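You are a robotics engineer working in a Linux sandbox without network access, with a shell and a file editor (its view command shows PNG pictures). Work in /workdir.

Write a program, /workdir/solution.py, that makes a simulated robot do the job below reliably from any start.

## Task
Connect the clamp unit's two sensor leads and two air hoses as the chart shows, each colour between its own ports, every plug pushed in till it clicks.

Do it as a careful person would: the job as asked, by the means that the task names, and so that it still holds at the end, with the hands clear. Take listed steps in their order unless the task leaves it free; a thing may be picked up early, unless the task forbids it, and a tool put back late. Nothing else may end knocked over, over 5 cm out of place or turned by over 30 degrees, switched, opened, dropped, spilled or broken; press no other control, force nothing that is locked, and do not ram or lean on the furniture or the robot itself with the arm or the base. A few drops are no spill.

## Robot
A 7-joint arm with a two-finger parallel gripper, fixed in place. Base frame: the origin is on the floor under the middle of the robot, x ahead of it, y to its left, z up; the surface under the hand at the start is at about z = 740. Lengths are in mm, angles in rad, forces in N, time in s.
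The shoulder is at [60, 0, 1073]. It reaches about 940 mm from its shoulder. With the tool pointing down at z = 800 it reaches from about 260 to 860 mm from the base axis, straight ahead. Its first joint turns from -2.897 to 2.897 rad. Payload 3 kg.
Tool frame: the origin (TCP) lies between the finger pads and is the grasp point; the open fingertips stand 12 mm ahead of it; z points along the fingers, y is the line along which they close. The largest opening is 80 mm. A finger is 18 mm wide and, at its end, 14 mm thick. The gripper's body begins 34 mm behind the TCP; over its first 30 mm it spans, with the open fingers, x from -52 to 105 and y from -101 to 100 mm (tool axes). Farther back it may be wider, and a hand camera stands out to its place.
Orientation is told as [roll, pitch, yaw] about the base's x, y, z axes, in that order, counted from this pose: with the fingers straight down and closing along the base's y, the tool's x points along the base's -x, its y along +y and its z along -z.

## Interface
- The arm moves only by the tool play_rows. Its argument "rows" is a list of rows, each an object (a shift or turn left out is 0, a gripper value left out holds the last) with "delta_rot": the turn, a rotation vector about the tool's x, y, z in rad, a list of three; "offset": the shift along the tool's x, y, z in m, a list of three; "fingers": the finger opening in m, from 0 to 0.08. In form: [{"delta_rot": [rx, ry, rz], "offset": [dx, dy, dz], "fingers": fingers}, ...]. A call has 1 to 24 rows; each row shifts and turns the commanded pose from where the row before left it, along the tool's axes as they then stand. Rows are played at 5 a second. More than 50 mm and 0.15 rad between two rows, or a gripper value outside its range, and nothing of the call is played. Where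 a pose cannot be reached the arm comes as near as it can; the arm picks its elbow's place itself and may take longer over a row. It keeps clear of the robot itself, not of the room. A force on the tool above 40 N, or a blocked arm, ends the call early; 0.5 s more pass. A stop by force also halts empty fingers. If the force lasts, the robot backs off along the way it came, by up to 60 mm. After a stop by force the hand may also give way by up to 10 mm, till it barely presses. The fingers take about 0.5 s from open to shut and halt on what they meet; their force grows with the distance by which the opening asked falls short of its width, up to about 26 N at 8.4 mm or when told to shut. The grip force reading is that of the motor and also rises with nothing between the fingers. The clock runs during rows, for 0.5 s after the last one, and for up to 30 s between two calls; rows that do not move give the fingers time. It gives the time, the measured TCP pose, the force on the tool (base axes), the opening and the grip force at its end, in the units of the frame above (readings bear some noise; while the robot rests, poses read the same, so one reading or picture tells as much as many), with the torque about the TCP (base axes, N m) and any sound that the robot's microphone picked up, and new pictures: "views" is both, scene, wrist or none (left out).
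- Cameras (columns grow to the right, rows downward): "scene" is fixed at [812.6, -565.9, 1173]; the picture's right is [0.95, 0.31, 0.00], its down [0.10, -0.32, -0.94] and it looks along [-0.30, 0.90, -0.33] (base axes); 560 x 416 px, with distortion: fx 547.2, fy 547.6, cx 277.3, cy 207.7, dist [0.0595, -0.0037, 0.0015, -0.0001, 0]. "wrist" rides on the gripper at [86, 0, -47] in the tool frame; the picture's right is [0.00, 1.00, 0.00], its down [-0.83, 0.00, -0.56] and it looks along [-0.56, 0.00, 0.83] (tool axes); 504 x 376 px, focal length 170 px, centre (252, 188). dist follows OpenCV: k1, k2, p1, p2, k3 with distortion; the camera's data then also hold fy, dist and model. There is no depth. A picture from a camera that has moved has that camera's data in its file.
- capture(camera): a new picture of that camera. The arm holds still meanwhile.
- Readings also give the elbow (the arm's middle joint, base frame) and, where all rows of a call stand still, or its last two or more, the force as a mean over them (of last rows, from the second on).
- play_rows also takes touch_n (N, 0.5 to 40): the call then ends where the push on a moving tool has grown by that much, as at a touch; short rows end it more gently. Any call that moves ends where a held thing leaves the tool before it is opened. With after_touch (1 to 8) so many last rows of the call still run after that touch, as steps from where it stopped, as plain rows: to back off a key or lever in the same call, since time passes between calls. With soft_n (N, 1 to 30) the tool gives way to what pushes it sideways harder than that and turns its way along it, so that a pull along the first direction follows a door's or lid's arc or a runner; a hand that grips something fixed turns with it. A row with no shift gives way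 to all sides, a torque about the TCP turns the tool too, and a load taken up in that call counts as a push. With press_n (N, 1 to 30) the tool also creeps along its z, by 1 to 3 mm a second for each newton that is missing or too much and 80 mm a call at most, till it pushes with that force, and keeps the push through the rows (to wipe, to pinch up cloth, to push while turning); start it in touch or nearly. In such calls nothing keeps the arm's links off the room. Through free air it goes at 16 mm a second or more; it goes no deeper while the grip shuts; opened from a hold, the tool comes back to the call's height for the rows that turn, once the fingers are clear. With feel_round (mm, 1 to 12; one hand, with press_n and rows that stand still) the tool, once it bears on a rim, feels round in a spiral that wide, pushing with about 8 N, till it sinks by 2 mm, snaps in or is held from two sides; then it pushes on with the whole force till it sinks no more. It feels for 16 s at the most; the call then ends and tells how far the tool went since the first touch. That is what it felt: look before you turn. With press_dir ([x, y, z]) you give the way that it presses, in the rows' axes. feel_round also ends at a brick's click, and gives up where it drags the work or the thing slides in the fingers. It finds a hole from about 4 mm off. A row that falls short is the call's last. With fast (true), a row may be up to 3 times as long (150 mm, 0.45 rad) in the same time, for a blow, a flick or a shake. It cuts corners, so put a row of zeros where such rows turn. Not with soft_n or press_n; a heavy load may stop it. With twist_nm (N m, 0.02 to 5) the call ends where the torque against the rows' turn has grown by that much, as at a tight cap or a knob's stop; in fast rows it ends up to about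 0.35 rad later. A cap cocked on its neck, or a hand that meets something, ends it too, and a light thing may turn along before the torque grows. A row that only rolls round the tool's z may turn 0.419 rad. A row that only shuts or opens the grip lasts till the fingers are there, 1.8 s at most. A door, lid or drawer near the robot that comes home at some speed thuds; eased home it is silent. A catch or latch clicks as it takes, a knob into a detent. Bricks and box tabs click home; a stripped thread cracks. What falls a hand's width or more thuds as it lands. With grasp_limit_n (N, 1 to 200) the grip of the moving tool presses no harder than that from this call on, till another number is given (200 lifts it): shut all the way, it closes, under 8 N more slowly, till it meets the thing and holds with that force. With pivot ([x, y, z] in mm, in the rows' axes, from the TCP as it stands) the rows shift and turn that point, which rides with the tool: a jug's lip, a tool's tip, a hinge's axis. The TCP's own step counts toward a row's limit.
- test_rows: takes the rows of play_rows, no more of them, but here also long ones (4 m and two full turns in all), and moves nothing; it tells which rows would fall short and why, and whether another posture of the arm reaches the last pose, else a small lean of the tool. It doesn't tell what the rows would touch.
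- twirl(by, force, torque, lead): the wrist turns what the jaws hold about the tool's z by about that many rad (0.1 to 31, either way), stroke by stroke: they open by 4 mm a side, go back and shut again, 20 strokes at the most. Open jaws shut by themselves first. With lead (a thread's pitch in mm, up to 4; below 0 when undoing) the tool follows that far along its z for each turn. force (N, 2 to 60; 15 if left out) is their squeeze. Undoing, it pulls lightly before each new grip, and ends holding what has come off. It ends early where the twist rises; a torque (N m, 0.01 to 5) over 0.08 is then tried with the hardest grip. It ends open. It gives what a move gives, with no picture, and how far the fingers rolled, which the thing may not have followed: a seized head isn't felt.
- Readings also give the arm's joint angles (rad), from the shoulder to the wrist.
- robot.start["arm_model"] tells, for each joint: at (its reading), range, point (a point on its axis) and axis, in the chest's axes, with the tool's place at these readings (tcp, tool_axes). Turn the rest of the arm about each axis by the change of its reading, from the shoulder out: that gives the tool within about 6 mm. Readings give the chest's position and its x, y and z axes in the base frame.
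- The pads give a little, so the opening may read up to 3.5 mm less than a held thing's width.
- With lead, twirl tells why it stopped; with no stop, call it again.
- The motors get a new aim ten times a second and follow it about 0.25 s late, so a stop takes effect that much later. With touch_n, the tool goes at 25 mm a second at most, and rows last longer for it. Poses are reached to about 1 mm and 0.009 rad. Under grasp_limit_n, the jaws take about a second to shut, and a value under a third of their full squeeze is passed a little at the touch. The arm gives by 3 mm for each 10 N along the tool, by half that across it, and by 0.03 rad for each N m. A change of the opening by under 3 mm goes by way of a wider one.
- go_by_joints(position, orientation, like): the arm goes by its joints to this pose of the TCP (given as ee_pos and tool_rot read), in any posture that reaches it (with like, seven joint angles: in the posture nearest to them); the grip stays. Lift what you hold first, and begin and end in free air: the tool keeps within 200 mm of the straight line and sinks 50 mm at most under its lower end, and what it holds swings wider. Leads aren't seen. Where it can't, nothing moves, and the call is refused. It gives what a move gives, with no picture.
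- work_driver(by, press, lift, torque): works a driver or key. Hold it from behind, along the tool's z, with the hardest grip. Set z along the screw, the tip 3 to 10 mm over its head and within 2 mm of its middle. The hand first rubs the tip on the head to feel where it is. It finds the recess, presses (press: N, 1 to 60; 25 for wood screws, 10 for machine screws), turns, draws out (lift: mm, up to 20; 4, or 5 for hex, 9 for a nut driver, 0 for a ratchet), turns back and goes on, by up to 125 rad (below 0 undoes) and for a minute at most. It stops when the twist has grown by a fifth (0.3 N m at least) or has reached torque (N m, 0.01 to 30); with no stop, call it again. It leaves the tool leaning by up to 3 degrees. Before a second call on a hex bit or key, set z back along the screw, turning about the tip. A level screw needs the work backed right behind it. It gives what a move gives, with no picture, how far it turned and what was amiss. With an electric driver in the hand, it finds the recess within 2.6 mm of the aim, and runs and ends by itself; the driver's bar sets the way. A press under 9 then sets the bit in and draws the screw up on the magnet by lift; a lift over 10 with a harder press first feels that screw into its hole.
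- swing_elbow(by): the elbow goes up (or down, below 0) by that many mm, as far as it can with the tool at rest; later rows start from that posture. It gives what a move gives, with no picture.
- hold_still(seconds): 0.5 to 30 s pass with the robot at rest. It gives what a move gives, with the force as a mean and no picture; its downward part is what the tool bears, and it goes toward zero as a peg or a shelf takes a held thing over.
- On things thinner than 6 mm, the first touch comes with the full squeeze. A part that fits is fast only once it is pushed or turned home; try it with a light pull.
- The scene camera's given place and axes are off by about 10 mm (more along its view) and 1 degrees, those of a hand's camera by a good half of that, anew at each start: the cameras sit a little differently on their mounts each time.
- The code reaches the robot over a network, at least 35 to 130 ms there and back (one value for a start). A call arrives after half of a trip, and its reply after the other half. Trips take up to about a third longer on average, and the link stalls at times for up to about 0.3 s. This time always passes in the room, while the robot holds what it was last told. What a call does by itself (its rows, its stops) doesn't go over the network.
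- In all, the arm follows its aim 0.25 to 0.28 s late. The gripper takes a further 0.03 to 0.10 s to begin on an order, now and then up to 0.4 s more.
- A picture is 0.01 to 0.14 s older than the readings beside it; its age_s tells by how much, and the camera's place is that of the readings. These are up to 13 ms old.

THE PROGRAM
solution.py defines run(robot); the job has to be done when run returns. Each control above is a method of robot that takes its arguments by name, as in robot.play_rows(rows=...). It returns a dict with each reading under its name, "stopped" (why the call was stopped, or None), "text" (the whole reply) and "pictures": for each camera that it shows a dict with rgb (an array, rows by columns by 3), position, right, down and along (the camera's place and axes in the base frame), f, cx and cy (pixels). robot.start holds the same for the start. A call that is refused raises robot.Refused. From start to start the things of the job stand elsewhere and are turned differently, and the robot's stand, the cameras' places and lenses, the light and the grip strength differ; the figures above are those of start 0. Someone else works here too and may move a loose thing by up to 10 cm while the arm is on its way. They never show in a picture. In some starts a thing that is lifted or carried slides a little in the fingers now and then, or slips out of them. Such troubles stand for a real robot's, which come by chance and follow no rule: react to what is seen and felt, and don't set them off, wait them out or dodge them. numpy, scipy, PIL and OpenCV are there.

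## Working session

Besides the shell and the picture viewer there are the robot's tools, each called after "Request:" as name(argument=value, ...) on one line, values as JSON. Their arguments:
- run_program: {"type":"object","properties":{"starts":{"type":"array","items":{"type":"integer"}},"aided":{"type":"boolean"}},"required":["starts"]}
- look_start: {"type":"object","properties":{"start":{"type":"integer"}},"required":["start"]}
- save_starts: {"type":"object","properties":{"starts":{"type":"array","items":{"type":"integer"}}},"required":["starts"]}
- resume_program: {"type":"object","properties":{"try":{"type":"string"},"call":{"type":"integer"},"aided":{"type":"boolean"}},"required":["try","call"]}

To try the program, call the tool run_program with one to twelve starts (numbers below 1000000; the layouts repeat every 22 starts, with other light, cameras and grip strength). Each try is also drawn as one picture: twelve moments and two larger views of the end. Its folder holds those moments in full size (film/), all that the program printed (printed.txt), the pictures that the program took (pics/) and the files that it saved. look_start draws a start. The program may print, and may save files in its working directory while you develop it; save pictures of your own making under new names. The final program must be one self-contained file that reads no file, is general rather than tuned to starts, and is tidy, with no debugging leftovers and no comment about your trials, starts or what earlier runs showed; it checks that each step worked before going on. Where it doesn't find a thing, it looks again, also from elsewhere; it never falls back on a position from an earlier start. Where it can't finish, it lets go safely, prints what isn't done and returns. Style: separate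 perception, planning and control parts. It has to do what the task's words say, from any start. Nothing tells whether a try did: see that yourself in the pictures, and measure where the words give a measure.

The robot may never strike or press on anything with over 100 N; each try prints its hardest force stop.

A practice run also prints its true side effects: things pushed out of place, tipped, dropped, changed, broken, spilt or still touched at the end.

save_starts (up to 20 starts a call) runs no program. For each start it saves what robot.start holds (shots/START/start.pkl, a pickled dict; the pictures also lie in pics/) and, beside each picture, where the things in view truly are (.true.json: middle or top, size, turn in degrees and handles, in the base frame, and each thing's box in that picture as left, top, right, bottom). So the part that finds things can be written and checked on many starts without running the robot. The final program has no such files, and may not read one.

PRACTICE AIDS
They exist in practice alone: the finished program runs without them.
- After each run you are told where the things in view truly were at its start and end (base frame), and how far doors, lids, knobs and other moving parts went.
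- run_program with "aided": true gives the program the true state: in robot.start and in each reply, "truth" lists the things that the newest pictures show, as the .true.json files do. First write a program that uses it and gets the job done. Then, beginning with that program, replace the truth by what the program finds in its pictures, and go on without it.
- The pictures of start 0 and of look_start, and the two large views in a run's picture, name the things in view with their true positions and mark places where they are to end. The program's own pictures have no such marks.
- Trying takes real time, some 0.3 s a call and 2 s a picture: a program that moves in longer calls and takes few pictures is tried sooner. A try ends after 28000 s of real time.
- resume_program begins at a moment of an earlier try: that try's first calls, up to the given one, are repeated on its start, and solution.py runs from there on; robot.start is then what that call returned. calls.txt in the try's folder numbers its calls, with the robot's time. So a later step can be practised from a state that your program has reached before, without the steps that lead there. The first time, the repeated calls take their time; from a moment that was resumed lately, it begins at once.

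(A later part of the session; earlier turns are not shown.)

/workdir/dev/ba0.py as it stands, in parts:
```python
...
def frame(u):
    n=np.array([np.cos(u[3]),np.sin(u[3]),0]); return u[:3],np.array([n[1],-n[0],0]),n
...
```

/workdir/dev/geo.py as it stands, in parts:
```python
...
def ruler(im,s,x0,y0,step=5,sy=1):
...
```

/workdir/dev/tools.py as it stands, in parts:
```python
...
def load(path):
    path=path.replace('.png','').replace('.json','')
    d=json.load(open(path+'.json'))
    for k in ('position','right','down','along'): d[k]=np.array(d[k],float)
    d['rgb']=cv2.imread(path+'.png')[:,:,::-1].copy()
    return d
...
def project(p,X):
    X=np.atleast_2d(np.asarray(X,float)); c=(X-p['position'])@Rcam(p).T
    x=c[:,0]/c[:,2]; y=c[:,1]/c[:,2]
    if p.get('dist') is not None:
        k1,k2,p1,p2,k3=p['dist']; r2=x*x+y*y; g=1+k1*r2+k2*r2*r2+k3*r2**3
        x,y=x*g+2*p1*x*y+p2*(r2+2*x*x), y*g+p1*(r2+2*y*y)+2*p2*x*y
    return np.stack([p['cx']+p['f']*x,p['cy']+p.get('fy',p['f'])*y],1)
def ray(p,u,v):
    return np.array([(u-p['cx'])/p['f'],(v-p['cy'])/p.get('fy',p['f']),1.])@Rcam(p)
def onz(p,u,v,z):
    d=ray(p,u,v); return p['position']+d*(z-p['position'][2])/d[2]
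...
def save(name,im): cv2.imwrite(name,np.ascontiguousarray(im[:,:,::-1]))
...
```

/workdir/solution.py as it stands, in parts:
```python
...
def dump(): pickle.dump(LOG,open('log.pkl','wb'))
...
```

View /workdir/v/a.png

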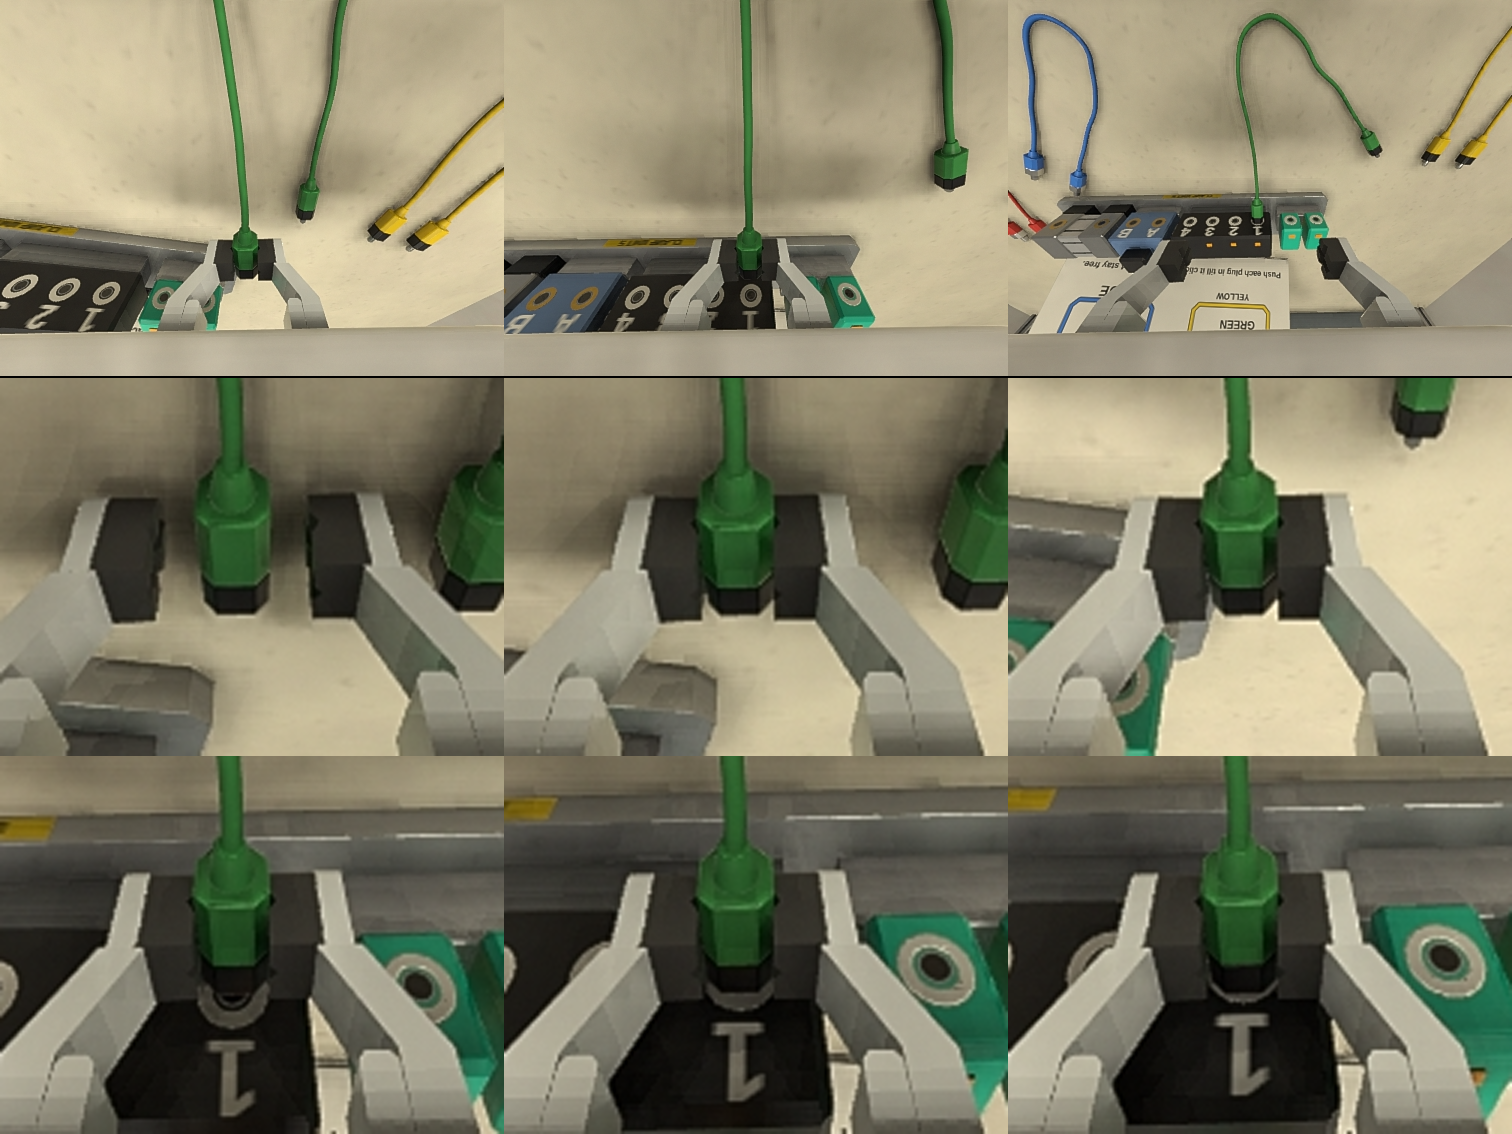

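```bash
cd /workdir
cat > dev/coarse.py <<'EOF'
from tools import *
import time
Z=np.array([0,0,1.])
def ramp(x,a,b): return np.clip((x-a)/(b-a),0,1)
def unit_maps(rgb):
    im=cv2.GaussianBlur(rgb.astype(np.float32),(0,0),0.8); r,g,b=im[...,0],im[...,1],im[...,2]; v=im.max(2)+8
    ref=np.percentile(v,80)
    teal=ramp((g-r)/v,0.25,0.45)*ramp((b-r)/v,0.08,0.22)*ramp((g-b)/v,0.0,0.08)
    blue=ramp((b-r)/v,0.1,0.25)*ramp((b-g)/v,0.02,0.12)
    dark=ramp(v/ref,0.5,0.35)*(1-teal)*(1-blue)
    light=ramp(v/ref,0.5,0.7)*(1-teal)*(1-blue)
    return [teal,dark,blue,light]
PTS=[[(t,n,z) for t in (0,34) for n,z in ((4,19),(22,19),(34,19))],
     [(t,n,28) for t in (70,93,123,153,178) for n in (6,28)]+[(227,30,44)],
     [(200,6,28),(227,6,28),(252,6,28),(200,25,28),(252,25,28),(227,0,0)],
     [(t,-35,-52) for t in (20,90,160,230,300)]+[(315,20,20)]]
def score(pics,maps,O,yaw):
    n=np.stack([np.cos(yaw),np.sin(yaw),0*yaw],1); t=np.stack([n[:,1],-n[:,0],0*yaw],1)
    tot=0
    for p,m in zip(pics,maps):
        s=[]
        for pts,mm in zip(PTS,m):
            a=np.array(pts,float); X=O[:,None]+a[None,:,0:1]*t[:,None]+a[None,:,1:2]*n[:,None]+a[None,:,2:3]*Z
            X=X.reshape(-1,3); q=project(p,X); h,w=mm.shape
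            ok=((X-p['position'])@p['along']>1)&(q[:,0]>0)&(q[:,0]<w-1)&(q[:,1]>0)&(q[:,1]<h-1)
            q=np.where(ok[:,None],q,0).round().astype(int)
            s.append((mm[q[:,1],q[:,0]]*ok).reshape(len(O),-1).mean(1))
        s=np.array(s); tot=tot+(s[0]*s[1]+s[1]*s[2]+s[0]*s[2])/3*(0.5+0.5*s[3])
    return tot
def find(pics):
    maps=[unit_maps(p['rgb']) for p in pics]; seeds=[]
    for p,m in zip(pics,maps):
        k,lab,st,cen=cv2.connectedComponentsWithStats((m[0]>0.5).astype(np.uint8))
        for i in range(1,k):
            if st[i,4]>=8:
                x=onz(p,*cen[i],805)
                if ray(p,*cen[i])[2]<-0.1 and np.hypot(*x[:2])<1200: seeds.append(x)
    out=[]
    for x in seeds:
        g=np.array(np.meshgrid(np.arange(-50,51,10),np.arange(-50,51,10),np.radians(np.arange(0,360,4)))).reshape(3,-1).T
        O=np.c_[x[0]+g[:,0],x[1]+g[:,1],np.full(len(g),792.)]; s=score(pics,maps,O,g[:,2]); i=np.argmax(s)
        g=np.array(np.meshgrid(np.arange(-10,11,2),np.arange(-10,11,2),np.radians(np.arange(-4,4.1,1)))).reshape(3,-1).T+[O[i,0],O[i,1],g[i,2]]
        O=np.c_[g[:,:2],np.full(len(g),792.)]; s=score(pics,maps,O,g[:,2]); i=np.argmax(s)
        out.append((round(s[i],2),int(g[i,0]),int(g[i,1]),round(np.degrees(g[i,2]))))
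    return sorted(set(out),reverse=True)
if __name__=='__main__':
  for s in range(20):
    d=pickle.load(open(f'shots/{s}/start.pkl','rb')); t0=time.time()
    o=find(list(d['pictures'].values())); b=o[0]
    far=[x for x in o if np.hypot(x[1]-b[1],x[2]-b[2])>40][:1]
    y=np.radians(b[3]); c2=np.array(b[1:3])+344*np.array([np.sin(y),-np.cos(y)])-20*np.array([np.cos(y),np.sin(y)])
    print(s,b,far,'reach',round(np.hypot(b[1]-60-20*np.cos(y),b[2]-20*np.sin(y))),round(np.hypot(c2[0]-60,c2[1])),round(time.time()-t0,1))
EOF
cd dev; python3 coarse.py | sed 's/np.float..//g'
```

```text
0 ((1.25), 446, 423, 47) [((0.43), 648, 845, 48)] reach 553 648 0.7
1 ((1.93), 366, 465, 46) [((0.76), 647, 699, 36)] reach 537 580 1.3
2 ((1.17), 407, 448, 46) [((0.74), 638, 681, 71)] reach 547 612 0.9
3 ((0.71), 682, 830, 54) [((0.61), 393, 595, 44)] reach 1017 1079 0.6
4 ((0.75), 396, 403, 49) [((0.66), 327, 937, 85)] reach 505 605 0.7
5 ((1.26), 394, 565, 47) [] reach 637 653 0.4
6 ((1.02), 477, 435, 45) [((0.53), 682, 833, 80)] reach 583 670 1.3
7 ((1.9), 354, 545, 45) [((0.61), 578, 821, 59)] reach 600 597 0.9
8 ((1.68), 493, 471, 44) [((0.39), 585, 846, 56)] reach 620 690 1.1
9 ((1.19), 504, 596, 45) [((0.82), 753, 898, 26)] reach 723 753 0.7
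10 ((1.8), 394, 579, 44) [((0.88), 607, 879, 25)] reach 649 643 0.7
11 ((1.14), 378, 442, 45) [((0.67), 813, 561, 38)] reach 525 577 1.1
12 ((1.14), 386, 536, 47) [((0.68), 604, 768, 51)] reach 608 633 0.8
13 ((1.01), 390, 491, 43) [((0.56), 737, 715, 34)] reach 572 595 0.5
14 ((0.74), 462, 548, 44) [] reach 660 689 0.2
15 ((0.86), 442, 498, 48) [] reach 608 674 0.2
16 ((0.79), 381, 567, 45) [((0.71), 422, 556, 46)] reach 632 631 0.8
17 ((1.63), 392, 436, 45) [((0.52), 592, 653, 47)] reach 528 589 1.0
18 ((1.06), 432, 553, 45) [((0.69), 746, 772, 34)] reach 647 670 0.6
19 ((1.26), 335, 612, 45) [((0.5), 551, 938, 52)] reach 652 616 0.9
```

```bash
cd /workdir; df -h . | tail -1; mkdir -p src; cat > src/10_base.py <<'EOF'
"""Connect the clamp unit's sensor leads and air hoses as its wiring chart shows.

The file has four parts: what is known of the equipment, perception, planning and control.
Lengths are in mm, angles in rad and forces in N.
"""
from dataclasses import dataclass, field, replace

import cv2
import numpy as np
from scipy import ndimage
from scipy.optimize import least_squares, minimize
from scipy.spatial.transform import Rotation

# ======================================================================================
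# Equipment
# ======================================================================================

UP = np.array([0.0, 0.0, 1.0])
BENCH_HEIGHT = 740.0                    # roughly; measured anew from the ports
SHOULDER = np.array([60.0, 0.0, 1073.0])
TOOL_DOWN = np.diag([-1.0, 1.0, -1.0])
FINGERTIP = 12.0                        # ahead of the TCP

# The unit's axes: x along the row of ports, y into them, z up, from the first port.
PORTS = {"sensor 1": 0.0, "sensor 2": 34.0, "hub 1": 78.0, "hub 2": 108.0, "hub 3": 138.0,
         "hub 4": 168.0, "valve A": 210.0, "valve B": 244.0, "cylinder 1": 286.0,
         "cylinder 2": 344.0}
PORT_HEIGHT = 52.0                      # over the bench
UNIT_MIDDLE = 172.0
UNIT_BOXES = np.array([                 # lowest and highest corner
    [[-32, -12, -52], [388, 62, -42]],  # base plate
    [[-12, 0, -52], [46, 42, 19]],      # sensors
    [[46, 0, -52], [260, 75, 28]],      # hub and valve, with their feeds behind
    [[210, 14, 28], [244, 48, 44]],     # solenoid
    [[260, 0, -52], [360, 46, 22]],     # cylinder
    [[360, 10, -12], [388, 34, 12]],    # piston rod
], float)


class Trouble(Exception):
    """A step did not work."""


def is_air_port(name):
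    return name.startswith(("valve", "cylinder"))


def heading(yaw):
    return np.array([np.cos(yaw), np.sin(yaw), 0.0])


def yaw_of(vector):
    return float(np.arctan2(vector[1], vector[0]))


def wrap(angle):
    return (angle + np.pi) % (2 * np.pi) - np.pi


def ramp(x, low, high):
    return np.clip((x - low) / (high - low), 0.0, 1.0)


def lattice(*axes):
    """All combinations of the given values, one to a row."""
    return np.array(np.meshgrid(*axes, indexing="ij"), float).reshape(len(axes), -1).T


@dataclass
class Pose:
    """A place and its axes, which are the matrix's columns."""
    origin: np.ndarray
    axes: np.ndarray

    def to_world(self, points):
        return np.asarray(points, float) @ self.axes.T + self.origin

    def to_local(self, points):
        return (np.asarray(points, float) - self.origin) @ self.axes

    def carry(self, inner):
        return Pose(self.to_world(inner.origin), self.axes @ inner.axes)

    def inverse(self):
        return Pose(-self.origin @ self.axes, self.axes.T)

    def moved(self, shift):
        return Pose(self.origin + shift, self.axes)

    def nudged(self, step):
        """Shifted and turned along its own axes by six numbers."""
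        return self.carry(Pose(np.asarray(step[:3]), Rotation.from_rotvec(step[3:6]).as_matrix()))


def standing(origin, yaw):
    """The axes of a thing on the bench whose y, which leads into its front, has this yaw."""
    inward = heading(yaw)
    return Pose(np.asarray(origin, float), np.stack([np.cross(inward, UP), inward, UP], axis=1))


def tool_pose(position, yaw, pitch=0.0, roll=0.0):
    axes = Rotation.from_euler("xyz", [roll, pitch, yaw]).as_matrix() @ TOOL_DOWN
    return Pose(np.asarray(position, float), axes)


def facing(thing):
    return yaw_of(thing.axes[:, 1])


EOF
cat > src/20_view.py <<'EOF'
# ======================================================================================
# Perception
# ======================================================================================

@dataclass
class View:
    """A picture and its camera, whose axes are right, down and along."""
    rgb: np.ndarray
    camera: Pose
    focal: np.ndarray
    centre: np.ndarray
    radial: tuple = (0.0, 0.0)
    tool: Pose = None
    opening: float = 0.0

    @classmethod
    def of(cls, picture, tool=None, opening=0.0):
        axes = np.array([picture["right"], picture["down"], picture["along"]], float).T
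        camera = Pose(np.array(picture["position"], float), Rotation.from_matrix(axes).as_matrix())
        dist = picture.get("dist")
        return cls(np.asarray(picture["rgb"], np.float32), camera,
                   np.array([picture["f"], picture.get("fy", picture["f"])], float),
                   np.array([picture["cx"], picture["cy"]], float),
                   (0.0, 0.0) if dist is None else (dist[0], dist[1]), tool, opening)

    def mounted(self, mount):
        """The same picture, with the camera at this place on the tool."""
        return replace(self, camera=self.tool.carry(mount))

    def project(self, points):
        local = self.camera.to_local(points)
        flat = local[..., :2] / np.maximum(local[..., 2:], 1e-3)
        r2 = np.minimum((flat ** 2).sum(-1, keepdims=True), 4.0)
        return self.centre + self.focal * flat * (1 + self.radial[0] * r2 + self.radial[1] * r2 ** 2)

    def rays(self, pixels):
        flat = (np.asarray(pixels, float) - self.centre) / self.focal
        flat = flat / (1 + self.radial[0] * (flat ** 2).sum(-1, keepdims=True))
        return np.concatenate([flat, np.ones_like(flat[..., :1])], -1) @ self.camera.axes.T

    def on_plane(self, pixels, point, normal=UP):
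        rays = self.rays(pixels)
        depth = (point - self.camera.origin) @ normal / (rays @ normal)
        return self.camera.origin + rays * depth[..., None]

    def shows(self, pixels, margin=1.0):
        height, width = self.rgb.shape[:2]
        return ((pixels >= margin) & (pixels <= np.array([width, height]) - 1 - margin)).all(-1)

    def sample(self, image, points, method=cv2.INTER_LINEAR):
        """The image's values where a two-dimensional array of points shows; 0 outside."""
        pixels = np.clip(self.project(points), -50, 5000).astype(np.float32)
        return cv2.remap(image, pixels, None, method)


def plane_grid(frame, across, upward, step):
    """Points in a frame's x-z plane, as the rows and columns of a picture."""
    x, z = np.meshgrid(np.arange(across[0], across[1] + step / 2, step),
                       np.arange(upward[0], upward[1] + step / 2, step))
    return frame.to_world(np.stack([x, np.zeros_like(x), z], -1))


def peak_offset(before, peak, after):
    bend = before - 2 * peak + after
    return 0.5 * (before - after) / bend if bend < 0 else 0.0


EOF
cat > src/30_unit.py <<'EOF'
# -------------------------------------------------------------------------- the clamp unit

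UNIT_PAINT = (                          # places that are teal, dark, blue and light
    [(x, y, 19) for x in (0, 34) for y in (4, 22, 34)],
    [(x, y, 28) for x in (70, 93, 123, 153, 178) for y in (6, 28)] + [(227, 30, 44)],
    [(200, 6, 28), (227, 6, 28), (252, 6, 28), (200, 25, 28), (252, 25, 28), (227, 0, 0)],
    [(x, -35, -52) for x in (20, 90, 160, 230, 300)] + [(315, 20, 20)])
RING_RADII = {False: (5.4, 9.0), True: (4.6, 8.4)}      # white and brass
RING_REACH = 10.5


def paint_maps(view):
    """How teal, dark, blue and light each pixel is, from 0 to 1."""
    smooth = cv2.GaussianBlur(view.rgb, (0, 0), 0.8)
    red, green, blue = cv2.split(smooth)
    value = smooth.max(2) + 8
    level = value / np.percentile(value, 80)
    teal = (ramp((green - red) / value, 0.25, 0.45) * ramp((blue - red) / value, 0.08, 0.22)
            * ramp((green - blue) / value, 0.0, 0.08))
    bluish = ramp((blue - red) / value, 0.1, 0.25) * ramp((blue - green) / value, 0.02, 0.12)
    plain = (1 - teal) * (1 - bluish)
    return teal, ramp(level, 0.5, 0.35) * plain, bluish, ramp(level, 0.5, 0.7) * plain


def place_points(places, height, points):
    """Points of a standing thing at each of many places (x, y, yaw): places by points by 3."""
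    x, y, z = np.asarray(points, float).T
    cos, sin = np.cos(places[:, 2:]), np.sin(places[:, 2:])
    return np.stack([places[:, :1] + x * sin + y * cos, places[:, 1:2] - x * cos + y * sin,
                     np.broadcast_to(height + z, (len(places), len(x)))], -1)


def paint_score(painted, paint, places, height):
    """How well the views' colours agree with a painted thing at each place; 1 is full."""
    total = np.zeros(len(places))
    for view, maps in painted:
        shares = []
        for points, image in zip(paint, maps):
            pixels = view.project(place_points(places, height, points))
            inside = view.shows(pixels)
            column, row = np.moveaxis(np.where(inside[..., None], pixels + 0.5, 0).astype(int), -1, 0)
            shares.append((image[row, column] * inside).mean(1))
        teal, dark, blue, light = shares
        total += (teal * dark + dark * blue + teal * blue) / 3 * (0.5 + 0.5 * light)
    return total / len(painted)


def best_place(painted, paint, height, around, spans):
    """Searches ever finer grids (reach, step, turn, turn's step) for a painted thing."""
    score = 0.0
    for reach, step, turn, turn_step in spans:
        shifts = np.arange(-reach, reach + step / 2, step)
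        places = around + lattice(shifts, shifts, np.arange(-turn, turn + turn_step / 2, turn_step))
        scores = paint_score(painted, paint, places, height)
        score = scores.max()
        around = places[scores > 0.98 * score - 1e-9].mean(0) if step < 5 else places[scores.argmax()]
    return score, around


def find_unit(views):
    """The unit's rough pose by its colours, and how well it fits; the teal sensors lead to it."""
    height = BENCH_HEIGHT + PORT_HEIGHT
    painted = [(view, paint_maps(view)) for view in views]
    best = (0.0, None)
    for view, maps in painted:
        _, _, stats, middles = cv2.connectedComponentsWithStats((maps[0] > 0.5).astype(np.uint8))
        for area, middle in zip(stats[1:, cv2.CC_STAT_AREA], middles[1:]):
            seed = view.on_plane(middle, UP * (height + 13))
            if area < 8 or view.rays(middle)[2] > -0.1 or np.linalg.norm(seed[:2]) > 1200:
                continue
            score, place = best_place(painted, UNIT_PAINT, height, np.r_[seed[:2], yaw_of(seed)],
                                      [(50, 10, 1.6, 0.07), (10, 2, 0.07, 0.0175)])
            if score > best[0]:
                best = (score, standing([place[0], place[1], height], place[2]))
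    return best


def ring_response(view, frame, across, upward, step, brass):
    """How much each place of a frame's x-z plane looks like the middle of a port's ring."""
    reach = np.ceil(RING_REACH / step) * step
    grid = plane_grid(frame, (across[0] - reach, across[1] + reach),
                      (upward[0] - reach, upward[1] + reach), step)
    patch = view.sample(view.rgb, grid, cv2.INTER_CUBIC)
    signal = patch[..., 0] - patch[..., 2] if brass else patch[..., 0].copy()
    steps = np.arange(-reach, reach + step / 2, step)
    radius = np.hypot(*np.meshgrid(steps, steps))
    inner, outer = RING_RADII[brass]
    ring = cv2.GaussianBlur(((radius > inner) & (radius < outer)).astype(np.float32), (0, 0), 0.5 / step)
    response = cv2.matchTemplate(signal, ring, cv2.TM_CCOEFF_NORMED,
                                 mask=(radius < RING_REACH).astype(np.float32))
    return np.where(np.abs(response) <= 1.0, response, 0.0).astype(np.float32)


def lock_on_ports(view, unit):
    """Moves a rough pose of the unit so that its row of ports falls on the rings in the view."""
    across, upward = (-45.0, 390.0), (-30.0, 30.0)
    shifts = np.arange(-26.0, 27.0, 2.0)
    places = np.r_[unit.origin[:2], facing(unit)] + lattice(shifts, shifts, np.arange(-0.1, 0.101, 0.01))
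    total = np.zeros(len(places))
    for brass in (False, True):
        response = ring_response(view, unit, across, upward, 1.0, brass)
        response = cv2.GaussianBlur(cv2.dilate(response, np.ones((3, 3))), (0, 0), 0.7)
        ports = [(x, 0, 0) for name, x in PORTS.items() if is_air_port(name) == brass]
        pixels = view.project(place_points(places, unit.origin[2], ports))
        local = unit.to_local(view.on_plane(pixels, unit.origin, unit.axes[:, 1]))
        total += ndimage.map_coordinates(response, [local[..., 2] - upward[0], local[..., 0] - across[0]],
                                         order=1).sum(1)
    x, y, yaw = places[total.argmax()]
    return total.max() / len(PORTS), standing([x, y, unit.origin[2]], yaw)


def find_rings(view, unit, reach, least=0.85):
    """The pixel of each port whose ring shows whole within some mm of where it is expected."""
    step = 0.3
    reach = round(reach / step) * step
    found = {}
    for name, x in PORTS.items():
        if not view.shows(view.project(unit.to_world([x, 0, 0])), 14):
            continue
        response = ring_response(view, unit, (x - reach, x + reach), (-reach, reach), step, is_air_port(name))
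        row, column = np.unravel_index(response.argmax(), response.shape)
        inside = 0 < row < response.shape[0] - 1 and 0 < column < response.shape[1] - 1
        if inside and response[row, column] > least:
            across = column + peak_offset(*response[row, column - 1:column + 2])
            upward = row + peak_offset(*response[row - 1:row + 2, column])
            found[name] = view.project(unit.to_world([x - reach + across * step, 0, upward * step - reach]))
    return found


def calibrate(views, unit, given_mount):
    """Fits the hand camera's true mount and the unit's pose to the rings seen from many poses.

    Returns the mount, the unit, the misfit in pixels and how many views took part.
    """
    def unpack(x):
        return given_mount.nudged(x[:6]), standing(unit.origin + x[6:9], facing(unit) + x[9])

    def misfits(x, sightings):
        mount, pose = unpack(x)
        return np.concatenate([(view.mounted(mount).project(pose.to_world(ports)) - pixels).ravel()
                               for view, ports, pixels in sightings])

    spread = np.array([6, 6, 6, 0.012, 0.012, 0.012, 30, 30, 10, 0.1])
    x = np.zeros(10)
    for reach, least in ((11.0, 0.8), (6.0, 0.8), (2.5, 0.85)):
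        mount, pose = unpack(x)
        sightings = []
        for view in views:
            rings = find_rings(view.mounted(mount), pose, reach, least)
            if rings:
                sightings.append((view, [(PORTS[name], 0, 0) for name in rings], np.array(list(rings.values()))))
        if not sightings:
            return given_mount, unit, np.inf, 0
        x = least_squares(lambda y: np.r_[misfits(y, sightings), 0.3 * y / spread], x,
                          x_scale=spread, loss="soft_l1", f_scale=0.4).x
    return (*unpack(x), float(np.sqrt(np.mean(misfits(x, sightings) ** 2))), len(sightings))


EOF
cat > src/70_arm.py <<'EOF'
# ======================================================================================
# Control
# ======================================================================================

class Arm:
    """Moves the tool between poses in the base frame and keeps the newest readings."""
    ROW_LIMIT = 24

    def __init__(self, robot):
        self.robot = robot
        self.reply = robot.start
        self.aim = self.pose
        self.given_mount = self.pose.inverse().carry(View.of(robot.start["pictures"]["wrist"]).camera)
        self.mount = self.given_mount

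    @property
    def pose(self):
        roll, pitch, yaw = self.reply["tool_rot"]
        return tool_pose(self.reply["ee_pos"], yaw, pitch, roll)

    @property
    def opening(self):
        return float(self.reply["grip_width"])

    def wrist_view(self):
        return View.of(self.reply["pictures"]["wrist"], self.pose, self.opening).mounted(self.mount)

    def rows_to(self, start, goal, step, turn=0.14):
        spin = Rotation.from_matrix(start.axes.T @ goal.axes).as_rotvec()
        shift = goal.origin - start.origin
        count = max(1, int(np.ceil(max(np.linalg.norm(shift) / step, np.linalg.norm(spin) / turn))))
        rows = []
        for i in range(count):
            axes = start.axes @ Rotation.from_rotvec(spin * i / count).as_matrix()
            rows.append({"offset": (shift @ axes / count / 1000).tolist(), "delta_rot": (spin / count).tolist()})
        return rows

    def play(self, rows, goal, views="none", **options):
        """Plays rows that lead to the goal; tells whether they ran to their end."""
        for first in range(0, len(rows), self.ROW_LIMIT):
            last = first + self.ROW_LIMIT >= len(rows)
            self.reply = self.robot.play_rows(rows=rows[first:first + self.ROW_LIMIT],
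                                              views=views if last else "none", **options)
            if self.reply["stopped"]:
                self.aim = self.pose
                return False
        self.aim = goal
        return True

    def move(self, *poses, step=40.0, fingers=None, rest=0, **options):
        rows, start = [], self.aim
        for pose in poses:
            rows += self.rows_to(start, pose, step)
            start = pose
        rows += [{} for _ in range(rest)]
        if fingers is not None:
            rows[0]["fingers"] = fingers / 1000
        return self.play(rows, start, **options)

    def look(self, *poses, **options):
        if not self.move(*poses, rest=2, views="wrist", **options):
            raise Trouble("the arm was stopped: " + str(self.reply["stopped"]))
        return self.wrist_view()


EOF
cat > src/90_job.py <<'EOF'
CALIBRATION_POSES = (                   # place in the unit's axes; yaw, pitch and roll in degrees
    ((70, -75, 45), -40, -10, 0), ((100, -70, 70), 0, -10, 25), ((110, -75, 30), 0, -10, 0),
    ((172, -30, 95), 0, 15, 0), ((240, -75, 30), 0, -10, 0), ((245, -70, 70), 0, -10, -25),
    ((275, -75, 45), 40, -10, 0))


def before_unit(unit, place, yaw=0.0, pitch=0.0, roll=0.0):
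    return tool_pose(unit.to_world(place), facing(unit) + np.radians(yaw), *np.radians([pitch, roll]))


def survey_pose(bearing):
    return tool_pose(SHOULDER + 440 * heading(bearing), bearing, -0.1)


def run(robot):
    arm = Arm(robot)
    views = [View.of(robot.start["pictures"]["scene"]), arm.wrist_view()]
    score, unit = find_unit(views)
    bearing = yaw_of(unit.to_world([UNIT_MIDDLE, 0, 0]) - SHOULDER)
    views[1] = arm.look(survey_pose(bearing))
    score, unit = find_unit(views)
    print("coarse", score, unit.origin, facing(unit))
    front = arm.look(before_unit(unit, (UNIT_MIDDLE, -90, 100), pitch=-20))
    score, unit = lock_on_ports(front, unit)
    print("lock", score, unit.origin, facing(unit))
    views = [front] + [arm.look(before_unit(unit, *pose)) for pose in CALIBRATION_POSES]
    arm.mount, unit, misfit, count = calibrate(views, unit, arm.given_mount)
    print("calib", misfit, count, unit.origin, facing(unit), arm.mount.origin)
    arm.look(before_unit(unit, (UNIT_MIDDLE, -20, 170), pitch=-45))
    for x in (-150, 172, 480):
        arm.look(before_unit(unit, (x, -90, 170), pitch=5))
EOF
cat > dev/logwrap.py <<'EOF'


_run = run
def run(robot):
    import pickle, traceback, sys
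    log = []
    def pack(r):
        r = dict(r)
        if r.get("pictures"):
            r["pictures"] = {k: dict(p, rgb=cv2.imencode(".png", np.asarray(p["rgb"]))[1]) for k, p in r["pictures"].items()}
        return r
    class Proxy:
        start = robot.start
        Refused = robot.Refused
        def __getattr__(self, name):
            def call(**kw):
                f = sys._getframe(1); stack = []
                while f is not None and len(stack) < 7:
                    stack.append(f.f_code.co_name); f = f.f_back
                try:
                    r = getattr(robot, name)(**kw)
                except robot.Refused as e:
                    log.append((name, kw, {"refused": str(e)}, stack)); raise
                log.append((name, kw, pack(r), stack))
                return r
            return call
    log.append(("start", {}, pack(robot.start), []))
    globals()["LOG"] = log
    try:
        _run(Proxy())
    finally:
        pickle.dump(log, open("log.pkl", "wb"))
EOF
cat > build.sh <<'EOF'
#!/bin/sh
# ./build.sh -> dev build with logging; ./build.sh final -> clean
cd /workdir
cat src/[0-9]*.py > dev/sol.py
if [ "$1" = final ]; then grep -v '# DEV$' dev/sol.py > solution.py; else cat dev/sol.py dev/logwrap.py > solution.py; fi
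python3 -m py_compile solution.py
EOF
chmod +x build.sh; ./build.sh
```

```text
/dev/vda        252G  1.5G   80G   2% /
```

Request:
run_program(starts=[0,3,9,16], aided=true)

```text
start 0: the program ran to its end; ended at 37 s after 13 calls; force stops 0; side effects: none; picture: runs/006_start0/film.png
truly, at the start (base frame, mm): yellow sensor lead middle [201.0, 440.0, 743.0]; yellow sensor plug middle [270.0, 527.0, 747.0], turned -51.0 degrees; yellow sensor plug middle [301.0, 489.0, 747.0], turned -51.0 degrees; green sensor lead middle [316.0, 316.0, 743.0]; green sensor plug middle [353.0, 421.0, 747.0], turned -32.0 degrees; green sensor plug middle [395.0, 394.0, 747.0], turned -32.0 degrees; blue air hose middle [573.0, 127.0, 743.0]; blue air plug middle [676.0, 171.0, 747.0], turned -80.0 degrees; blue air plug middle [685.0, 122.0, 747.0], turned -80.0 degrees; red air hose middle [772.0, 54.0, 743.0]; red air plug middle [826.0, 153.0, 747.0], turned -42.0 degrees; red air plug middle [863.0, 120.0, 747.0], turned -42.0 degrees
truly, at the end (base frame, mm): yellow sensor lead middle [201.0, 440.0, 743.0]; yellow sensor plug middle [270.0, 527.0, 747.0], turned -51.0 degrees; yellow sensor plug middle [301.0, 489.0, 747.0], turned -51.0 degrees; green sensor lead middle [316.0, 316.0, 743.0]; green sensor plug middle [353.0, 421.0, 747.0], turned -32.0 degrees; green sensor plug middle [395.0, 394.0, 747.0], turned -32.0 degrees; blue air hose middle [573.0, 127.0, 743.0]; blue air plug middle [676.0, 171.0, 747.0], turned -80.0 degrees; blue air plug middle [685.0, 122.0, 747.0], turned -80.0 degrees; red air hose middle [772.0, 54.0, 743.0]; red air plug middle [826.0, 153.0, 747.0], turned -42.0 degrees; red air plug middle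 [863.0, 120.0, 747.0], turned -42.0 degrees; wiring chart middle [795.0, 427.0, 873.0], turned -53.0 degrees
coarse 0.6452604830265045 [455.42005552 420.77718923 792.        ] 0.8141325130256415
lock 0.36081786155700685 [455.42005552 420.77718923 792.        ] 0.8441325130256414
calib 0.14044407171015985 8 [464.59045619 433.37845035 792.03124408] 0.7842068768942874 [ 89.16041475   4.8209223  -55.98114903]

start 3: the program ran to its end; ended at 38 s after 13 calls; force stops 0; side effects: none; picture: runs/006_start3/film.png
truly, at the start (base frame, mm): yellow sensor lead middle [143.0, 674.0, 744.0]; yellow sensor plug middle [226.0, 750.0, 747.0], turned -64.0 degrees; yellow sensor plug middle [255.0, 689.0, 747.0], turned -66.0 degrees; green sensor lead middle [226.0, 694.0, 743.0]; green sensor plug middle [323.0, 746.0, 747.0], turned -73.0 degrees; green sensor plug middle [336.0, 698.0, 747.0], turned -75.0 degrees; blue air hose middle [660.0, 229.0, 743.0]; blue air plug middle [742.0, 307.0, 747.0], turned -59.0 degrees; blue air plug middle [767.0, 264.0, 747.0], turned -59.0 degrees; red air hose middle [712.0, 32.0, 743.0]; red air plug middle [748.0, 138.0, 747.0], turned -32.0 degrees; red air plug middle [790.0, 111.0, 747.0], turned -32.0 degrees
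truly, at the end (base frame, mm): yellow sensor lead middle [143.0, 674.0, 744.0]; blue air hose middle [660.0, 229.0, 743.0]; blue air plug middle [742.0, 307.0, 747.0], turned -59.0 degrees; blue air plug middle [767.0, 264.0, 747.0], turned -59.0 degrees; red air hose middle [712.0, 32.0, 743.0]; red air plug middle [748.0, 138.0, 747.0], turned -32.0 degrees; red air plug middle [790.0, 111.0, 747.0], turned -32.0 degrees
coarse 0.5753189995884895 [386.17012293 572.93862108 792.        ] 0.7940009996863894
lock 0.7368869781494141 [390.17012293 570.93862108 792.        ] 0.8040009996863893
calib 0.17248365997812617 8 [394.03886165 574.7984986  791.55589756] 0.7849617869267338 [ 82.58920668   0.38422213 -43.5043717 ]

start 9: the program ran to its end; ended at 37 s after 13 calls; force stops 0; side effects: none; picture: runs/006_start9/film.png
truly, at the start (base frame, mm): yellow sensor lead middle [246.0, 606.0, 743.0]; yellow sensor plug middle [295.0, 705.0, 747.0], turned -40.0 degrees; yellow sensor plug middle [334.0, 673.0, 747.0], turned -40.0 degrees; green sensor lead middle [428.0, 608.0, 743.0]; green sensor plug middle [420.0, 718.0, 747.0], turned -9.0 degrees; green sensor plug middle [469.0, 711.0, 747.0], turned -9.0 degrees; blue air hose middle [745.0, 307.0, 743.0]; blue air plug middle [847.0, 359.0, 747.0], turned -82.0 degrees; blue air plug middle [854.0, 309.0, 747.0], turned -82.0 degrees; red air hose middle [779.0, 69.0, 743.0]; red air plug middle [825.0, 171.0, 747.0], turned -37.0 degrees; red air plug middle [865.0, 141.0, 747.0], turned -37.0 degrees
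truly, at the end (base frame, mm): yellow sensor lead middle [246.0, 606.0, 743.0]; yellow sensor plug middle [295.0, 705.0, 747.0], turned -40.0 degrees; yellow sensor plug middle [334.0, 673.0, 747.0], turned -40.0 degrees; green sensor lead middle [428.0, 608.0, 743.0]; green sensor plug middle [420.0, 718.0, 747.0], turned -9.0 degrees; green sensor plug middle [469.0, 711.0, 747.0], turned -9.0 degrees; blue air hose middle [745.0, 307.0, 743.0]; blue air plug middle [847.0, 359.0, 747.0], turned -82.0 degrees; blue air plug middle [854.0, 309.0, 747.0], turned -82.0 degrees; red air hose middle [779.0, 69.0, 743.0]; red air plug middle [825.0, 171.0, 747.0], turned -37.0 degrees; red air plug middle [865.0, 141.0, 747.0], turned -37.0 degrees
coarse 0.5585670620203018 [510.28763996 604.14197272 792.        ] 0.7573720594567345
lock 0.4516628265380859 [508.28763996 610.14197272 792.        ] 0.8073720594567344
calib 0.19344983557139003 8 [499.98693946 609.87601053 791.95558033] 0.7863796216995564 [ 88.24083872   4.2598913  -44.01184076]

start 16: the program ran to its end; ended at 40 s after 13 calls; force stops 0; side effects: none; picture: runs/006_start16/film.png
truly, at the start (base frame, mm): yellow sensor lead middle [161.0, 676.0, 743.0]; yellow sensor plug middle [249.0, 743.0, 747.0], turned -66.0 degrees; yellow sensor plug middle [270.0, 697.0, 747.0], turned -66.0 degrees; green sensor lead middle [273.0, 453.0, 743.0]; green sensor plug middle [293.0, 561.0, 747.0], turned -24.0 degrees; green sensor plug middle [339.0, 541.0, 747.0], turned -24.0 degrees; blue air hose middle [742.0, 220.0, 746.0]; blue air plug middle [792.0, 320.0, 747.0], turned -41.0 degrees; blue air plug middle [831.0, 289.0, 747.0], turned -43.0 degrees; red air hose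 middle [776.0, 223.0, 744.0]; red air plug middle [880.0, 264.0, 747.0], turned -82.0 degrees; red air plug middle [889.0, 213.0, 747.0], turned -81.0 degrees
truly, at the end (base frame, mm): yellow sensor lead middle [161.0, 676.0, 743.0]; yellow sensor plug middle [249.0, 743.0, 747.0], turned -66.0 degrees; yellow sensor plug middle [270.0, 697.0, 747.0], turned -66.0 degrees; green sensor lead middle [273.0, 453.0, 743.0]; green sensor plug middle [293.0, 561.0, 747.0], turned -24.0 degrees; blue air hose middle [742.0, 220.0, 746.0]; blue air plug middle [792.0, 320.0, 747.0], turned -41.0 degrees; blue air plug middle [831.0, 289.0, 747.0], turned -43.0 degrees; red air hose middle [776.0, 223.0, 744.0]; red air plug middle [880.0, 264.0, 747.0], turned -82.0 degrees; red air plug middle [889.0, 213.0, 747.0], turned -81.0 degrees
coarse 0.5448728911578655 [387.02626655 567.40117301 792.        ] 0.7868909409002983
lock 0.6293397903442383 [393.02626655 571.40117301 792.        ] 0.7668909409002983
calib 0.1465167199873004 8 [393.7816642  575.06834792 791.89500878] 0.7848871743953124 [ 82.85431194   1.10923968 -47.71633773]
```

```bash
cd /workdir; cat > dev/logs.py <<'EOF'
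import sys,os,glob,pickle,cv2,numpy as np
sys.path.insert(0,'/workdir/dev')
import sol
from sol import *
from tools import save,up,grid,label
def readlog(path):
    if not path.endswith('.pkl'): path=f'/workdir/runs/{path}/log.pkl'
    L=pickle.load(open(path,'rb'))
    for e in L:
        r=e[2]
        for k,p in (r.get('pictures') or {}).items(): p['rgb']=cv2.imdecode(p['rgb'],1)
    return L
def pose_of(r):
    roll,pitch,yaw=r['tool_rot']; return tool_pose(r['ee_pos'],yaw,pitch,roll)
def wviews(L,mount=None):
    out=[]
    for i,e in enumerate(L):
        r=e[2]
        if 'wrist' in (r.get('pictures') or {}) and 'ee_pos' in r:
            v=View.of(r['pictures']['wrist'],pose_of(r),r['grip_width'])
            if mount is not None: v=v.mounted(mount)
            v.__dict__['call']=i; v.__dict__['truth']=r.get('truth'); v.__dict__['stack']=e[3]
            out.append(v)
    return out
def u8(im): return np.clip(im,0,255).astype(np.uint8)
EOF
cd dev; python3 -c "
from logs import *
ims=[]
for s in (0,9,16):
    V=wviews(readlog(f'006_start{s}'))
    ims+=[u8(V[i].rgb) for i in (1,2,10)]
save('v/a.png',grid(ims,3))
"
```

```text
(no output)
```

View /workdir/v/a.png

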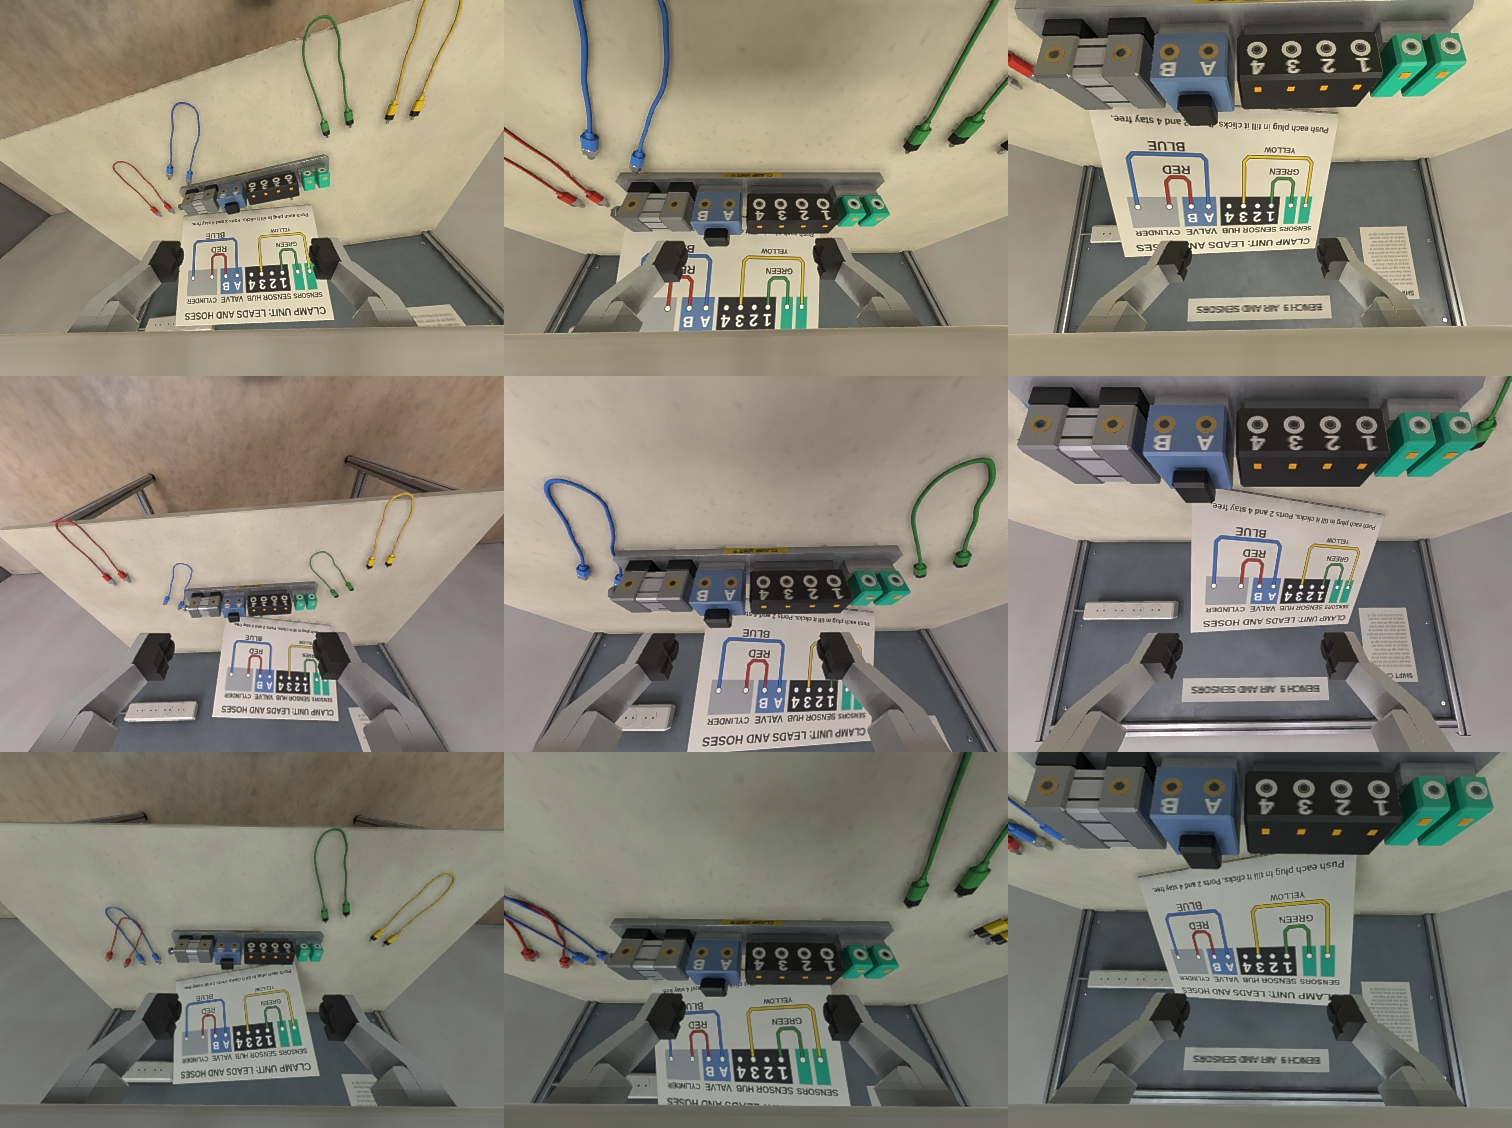

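```bash
cd /workdir; python3 - <<'EOF'
import re
s=open('src/30_unit.py').read()
a=s.index('def lock_on_ports'); b=s.index('def find_rings')
s=s[:a]+'''def lock_on_ports(view, unit):
    """Moves a rough pose of the unit so that its row of ports falls on the rings in the view.

    The height is left free, as it takes up the error of a camera not yet calibrated.
    """
    across, upward = (-60.0, 405.0), (-36.0, 36.0)
    shifts = np.arange(-30.0, 31.0, 2.5)
    places = np.r_[unit.origin[:2], facing(unit)] + lattice(shifts, shifts, np.arange(-0.1, 0.101, 0.0125))
    heights = unit.origin[2] + np.arange(-15.0, 16.0, 3.0)
    total = np.zeros((len(heights), len(places)))
    for brass in (False, True):
        response = ring_response(view, unit, across, upward, 1.0, brass)
        response = cv2.GaussianBlur(cv2.dilate(response, np.ones((3, 3))), (0, 0), 0.7)
        ports = [(x, 0, 0) for name, x in PORTS.items() if is_air_port(name) == brass]
        for level, height in enumerate(heights):
            pixels = view.project(place_points(places, height, ports))
            local = unit.to_local(view.on_plane(pixels, unit.origin, unit.axes[:, 1]))
            total[level] += ndimage.map_coordinates(
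                response, [local[..., 2] - upward[0], local[..., 0] - across[0]], order=1).sum(1)
    level, best = np.unravel_index(total.argmax(), total.shape)
    return total.max() / len(PORTS), standing([*places[best, :2], heights[level]], places[best, 2])


'''+s[b:]
open('src/30_unit.py','w').write(s)
EOF
./build.sh; cd dev; cat >> logs.py <<'EOF'
def calib_log(L,verbose=False):
    V=wviews(L); gm=V[0].tool.inverse().carry(V[0].camera); V=wviews(L,gm)
    sc,unit=find_unit([View.of(L[0][2]['pictures']['scene']),V[1]])
    sl,unit=lock_on_ports(V[2],unit)
    mount,u2,mis,cnt=calibrate(V[2:10],unit,gm)
    if verbose: print(round(sc,2),round(sl,2),unit.origin.round(1),round(mis,3),cnt,u2.origin.round(2),round(facing(u2),4),mount.origin.round(2))
    return mount,u2
EOF
python3 -c "
from logs import *
import time
for s in (3,9,16,0):
    t0=time.time(); L=readlog(f'006_start{s}'); mount,unit=calib_log(L,True); print(time.time()-t0)
V=wviews(L,mount)
def tri(obs):
    A=np.zeros((3,3));b=np.zeros(3)
    for i,uv in obs:
        d=V[i].rays(np.array(uv,float)); d/=np.linalg.norm(d); M=np.eye(3)-np.outer(d,d); A+=M; b+=M@V[i].camera.origin
    return np.linalg.solve(A,b)
ch=standing([795,427,740],np.radians(37))
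for o in [[(1,(193,277)),(2,(668-504,308)),(10,(1138-1008,207))],[(1,(310,272)),(2,(802-504,306)),(10,(1305-1008,206))],[(1,(176,325)),(10,(1125-1008,257))],[(1,(334,320)),(10,(1316-1008,243))],[(1,(186,214)),(10,(1088-1008,112))]]:
    print(ch.to_local(tri(o)).round(1))
"
```

```text
0.58 0.77 [388.7 570.4 795. ] 0.173 8 [394.04 574.81 791.57] 0.7849 [ 82.59   0.4  -43.51]
7.504265308380127
0.56 0.79 [505.3 606.6 798. ] 0.193 8 [499.99 609.88 791.96] 0.7864 [ 88.24   4.26 -44.01]
7.319566011428833
0.54 0.75 [394.5 572.4 789. ] 0.146 8 [393.78 575.07 791.89] 0.7849 [ 82.86   1.11 -47.71]
8.430425643920898
0.65 0.61 [467.9 430.8 786. ] 0.14 8 [464.59 433.38 792.03] 0.7842 [ 89.16   4.83 -55.98]
9.166374683380127
[118.8 -69.9 178.2]
[-171.8    2.9  167.6]
[205.1  46.  264.9]
[-218.3   73.9  260.2]
[ 146.4 -169.2   73. ]
```

```bash
cd /workdir/dev; python3 -c "
from logs import *
from geo import ruler
L=readlog('006_start0'); mount,unit=calib_log(L)
V=wviews(L,mount)
ch=standing([795,427,740],np.radians(37))
ph=np.radians(27)
board=ch.carry(Pose(np.array([0,-96.5,0]),Rotation.from_rotvec([-ph,0,0]).as_matrix()))
ims=[]
for v in (V[10],V[1],View.of(L[0][2]['pictures']['scene']),V[12]):
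    ims.append(ruler(u8(v.sample(v.rgb,plane_grid(board,(-240,240),(-20,320),0.6),cv2.INTER_CUBIC))[::-1],0.6,-240,320,20,-1))
save('v/a.png',grid(ims,2))
print(unit.to_local(board.to_world([[-210,0,0],[210,0,0]])))
"
```

```text
[[ 16.56309511 162.80753959 -52.02680194]
 [432.54605904 104.85778793 -52.02680194]]
```

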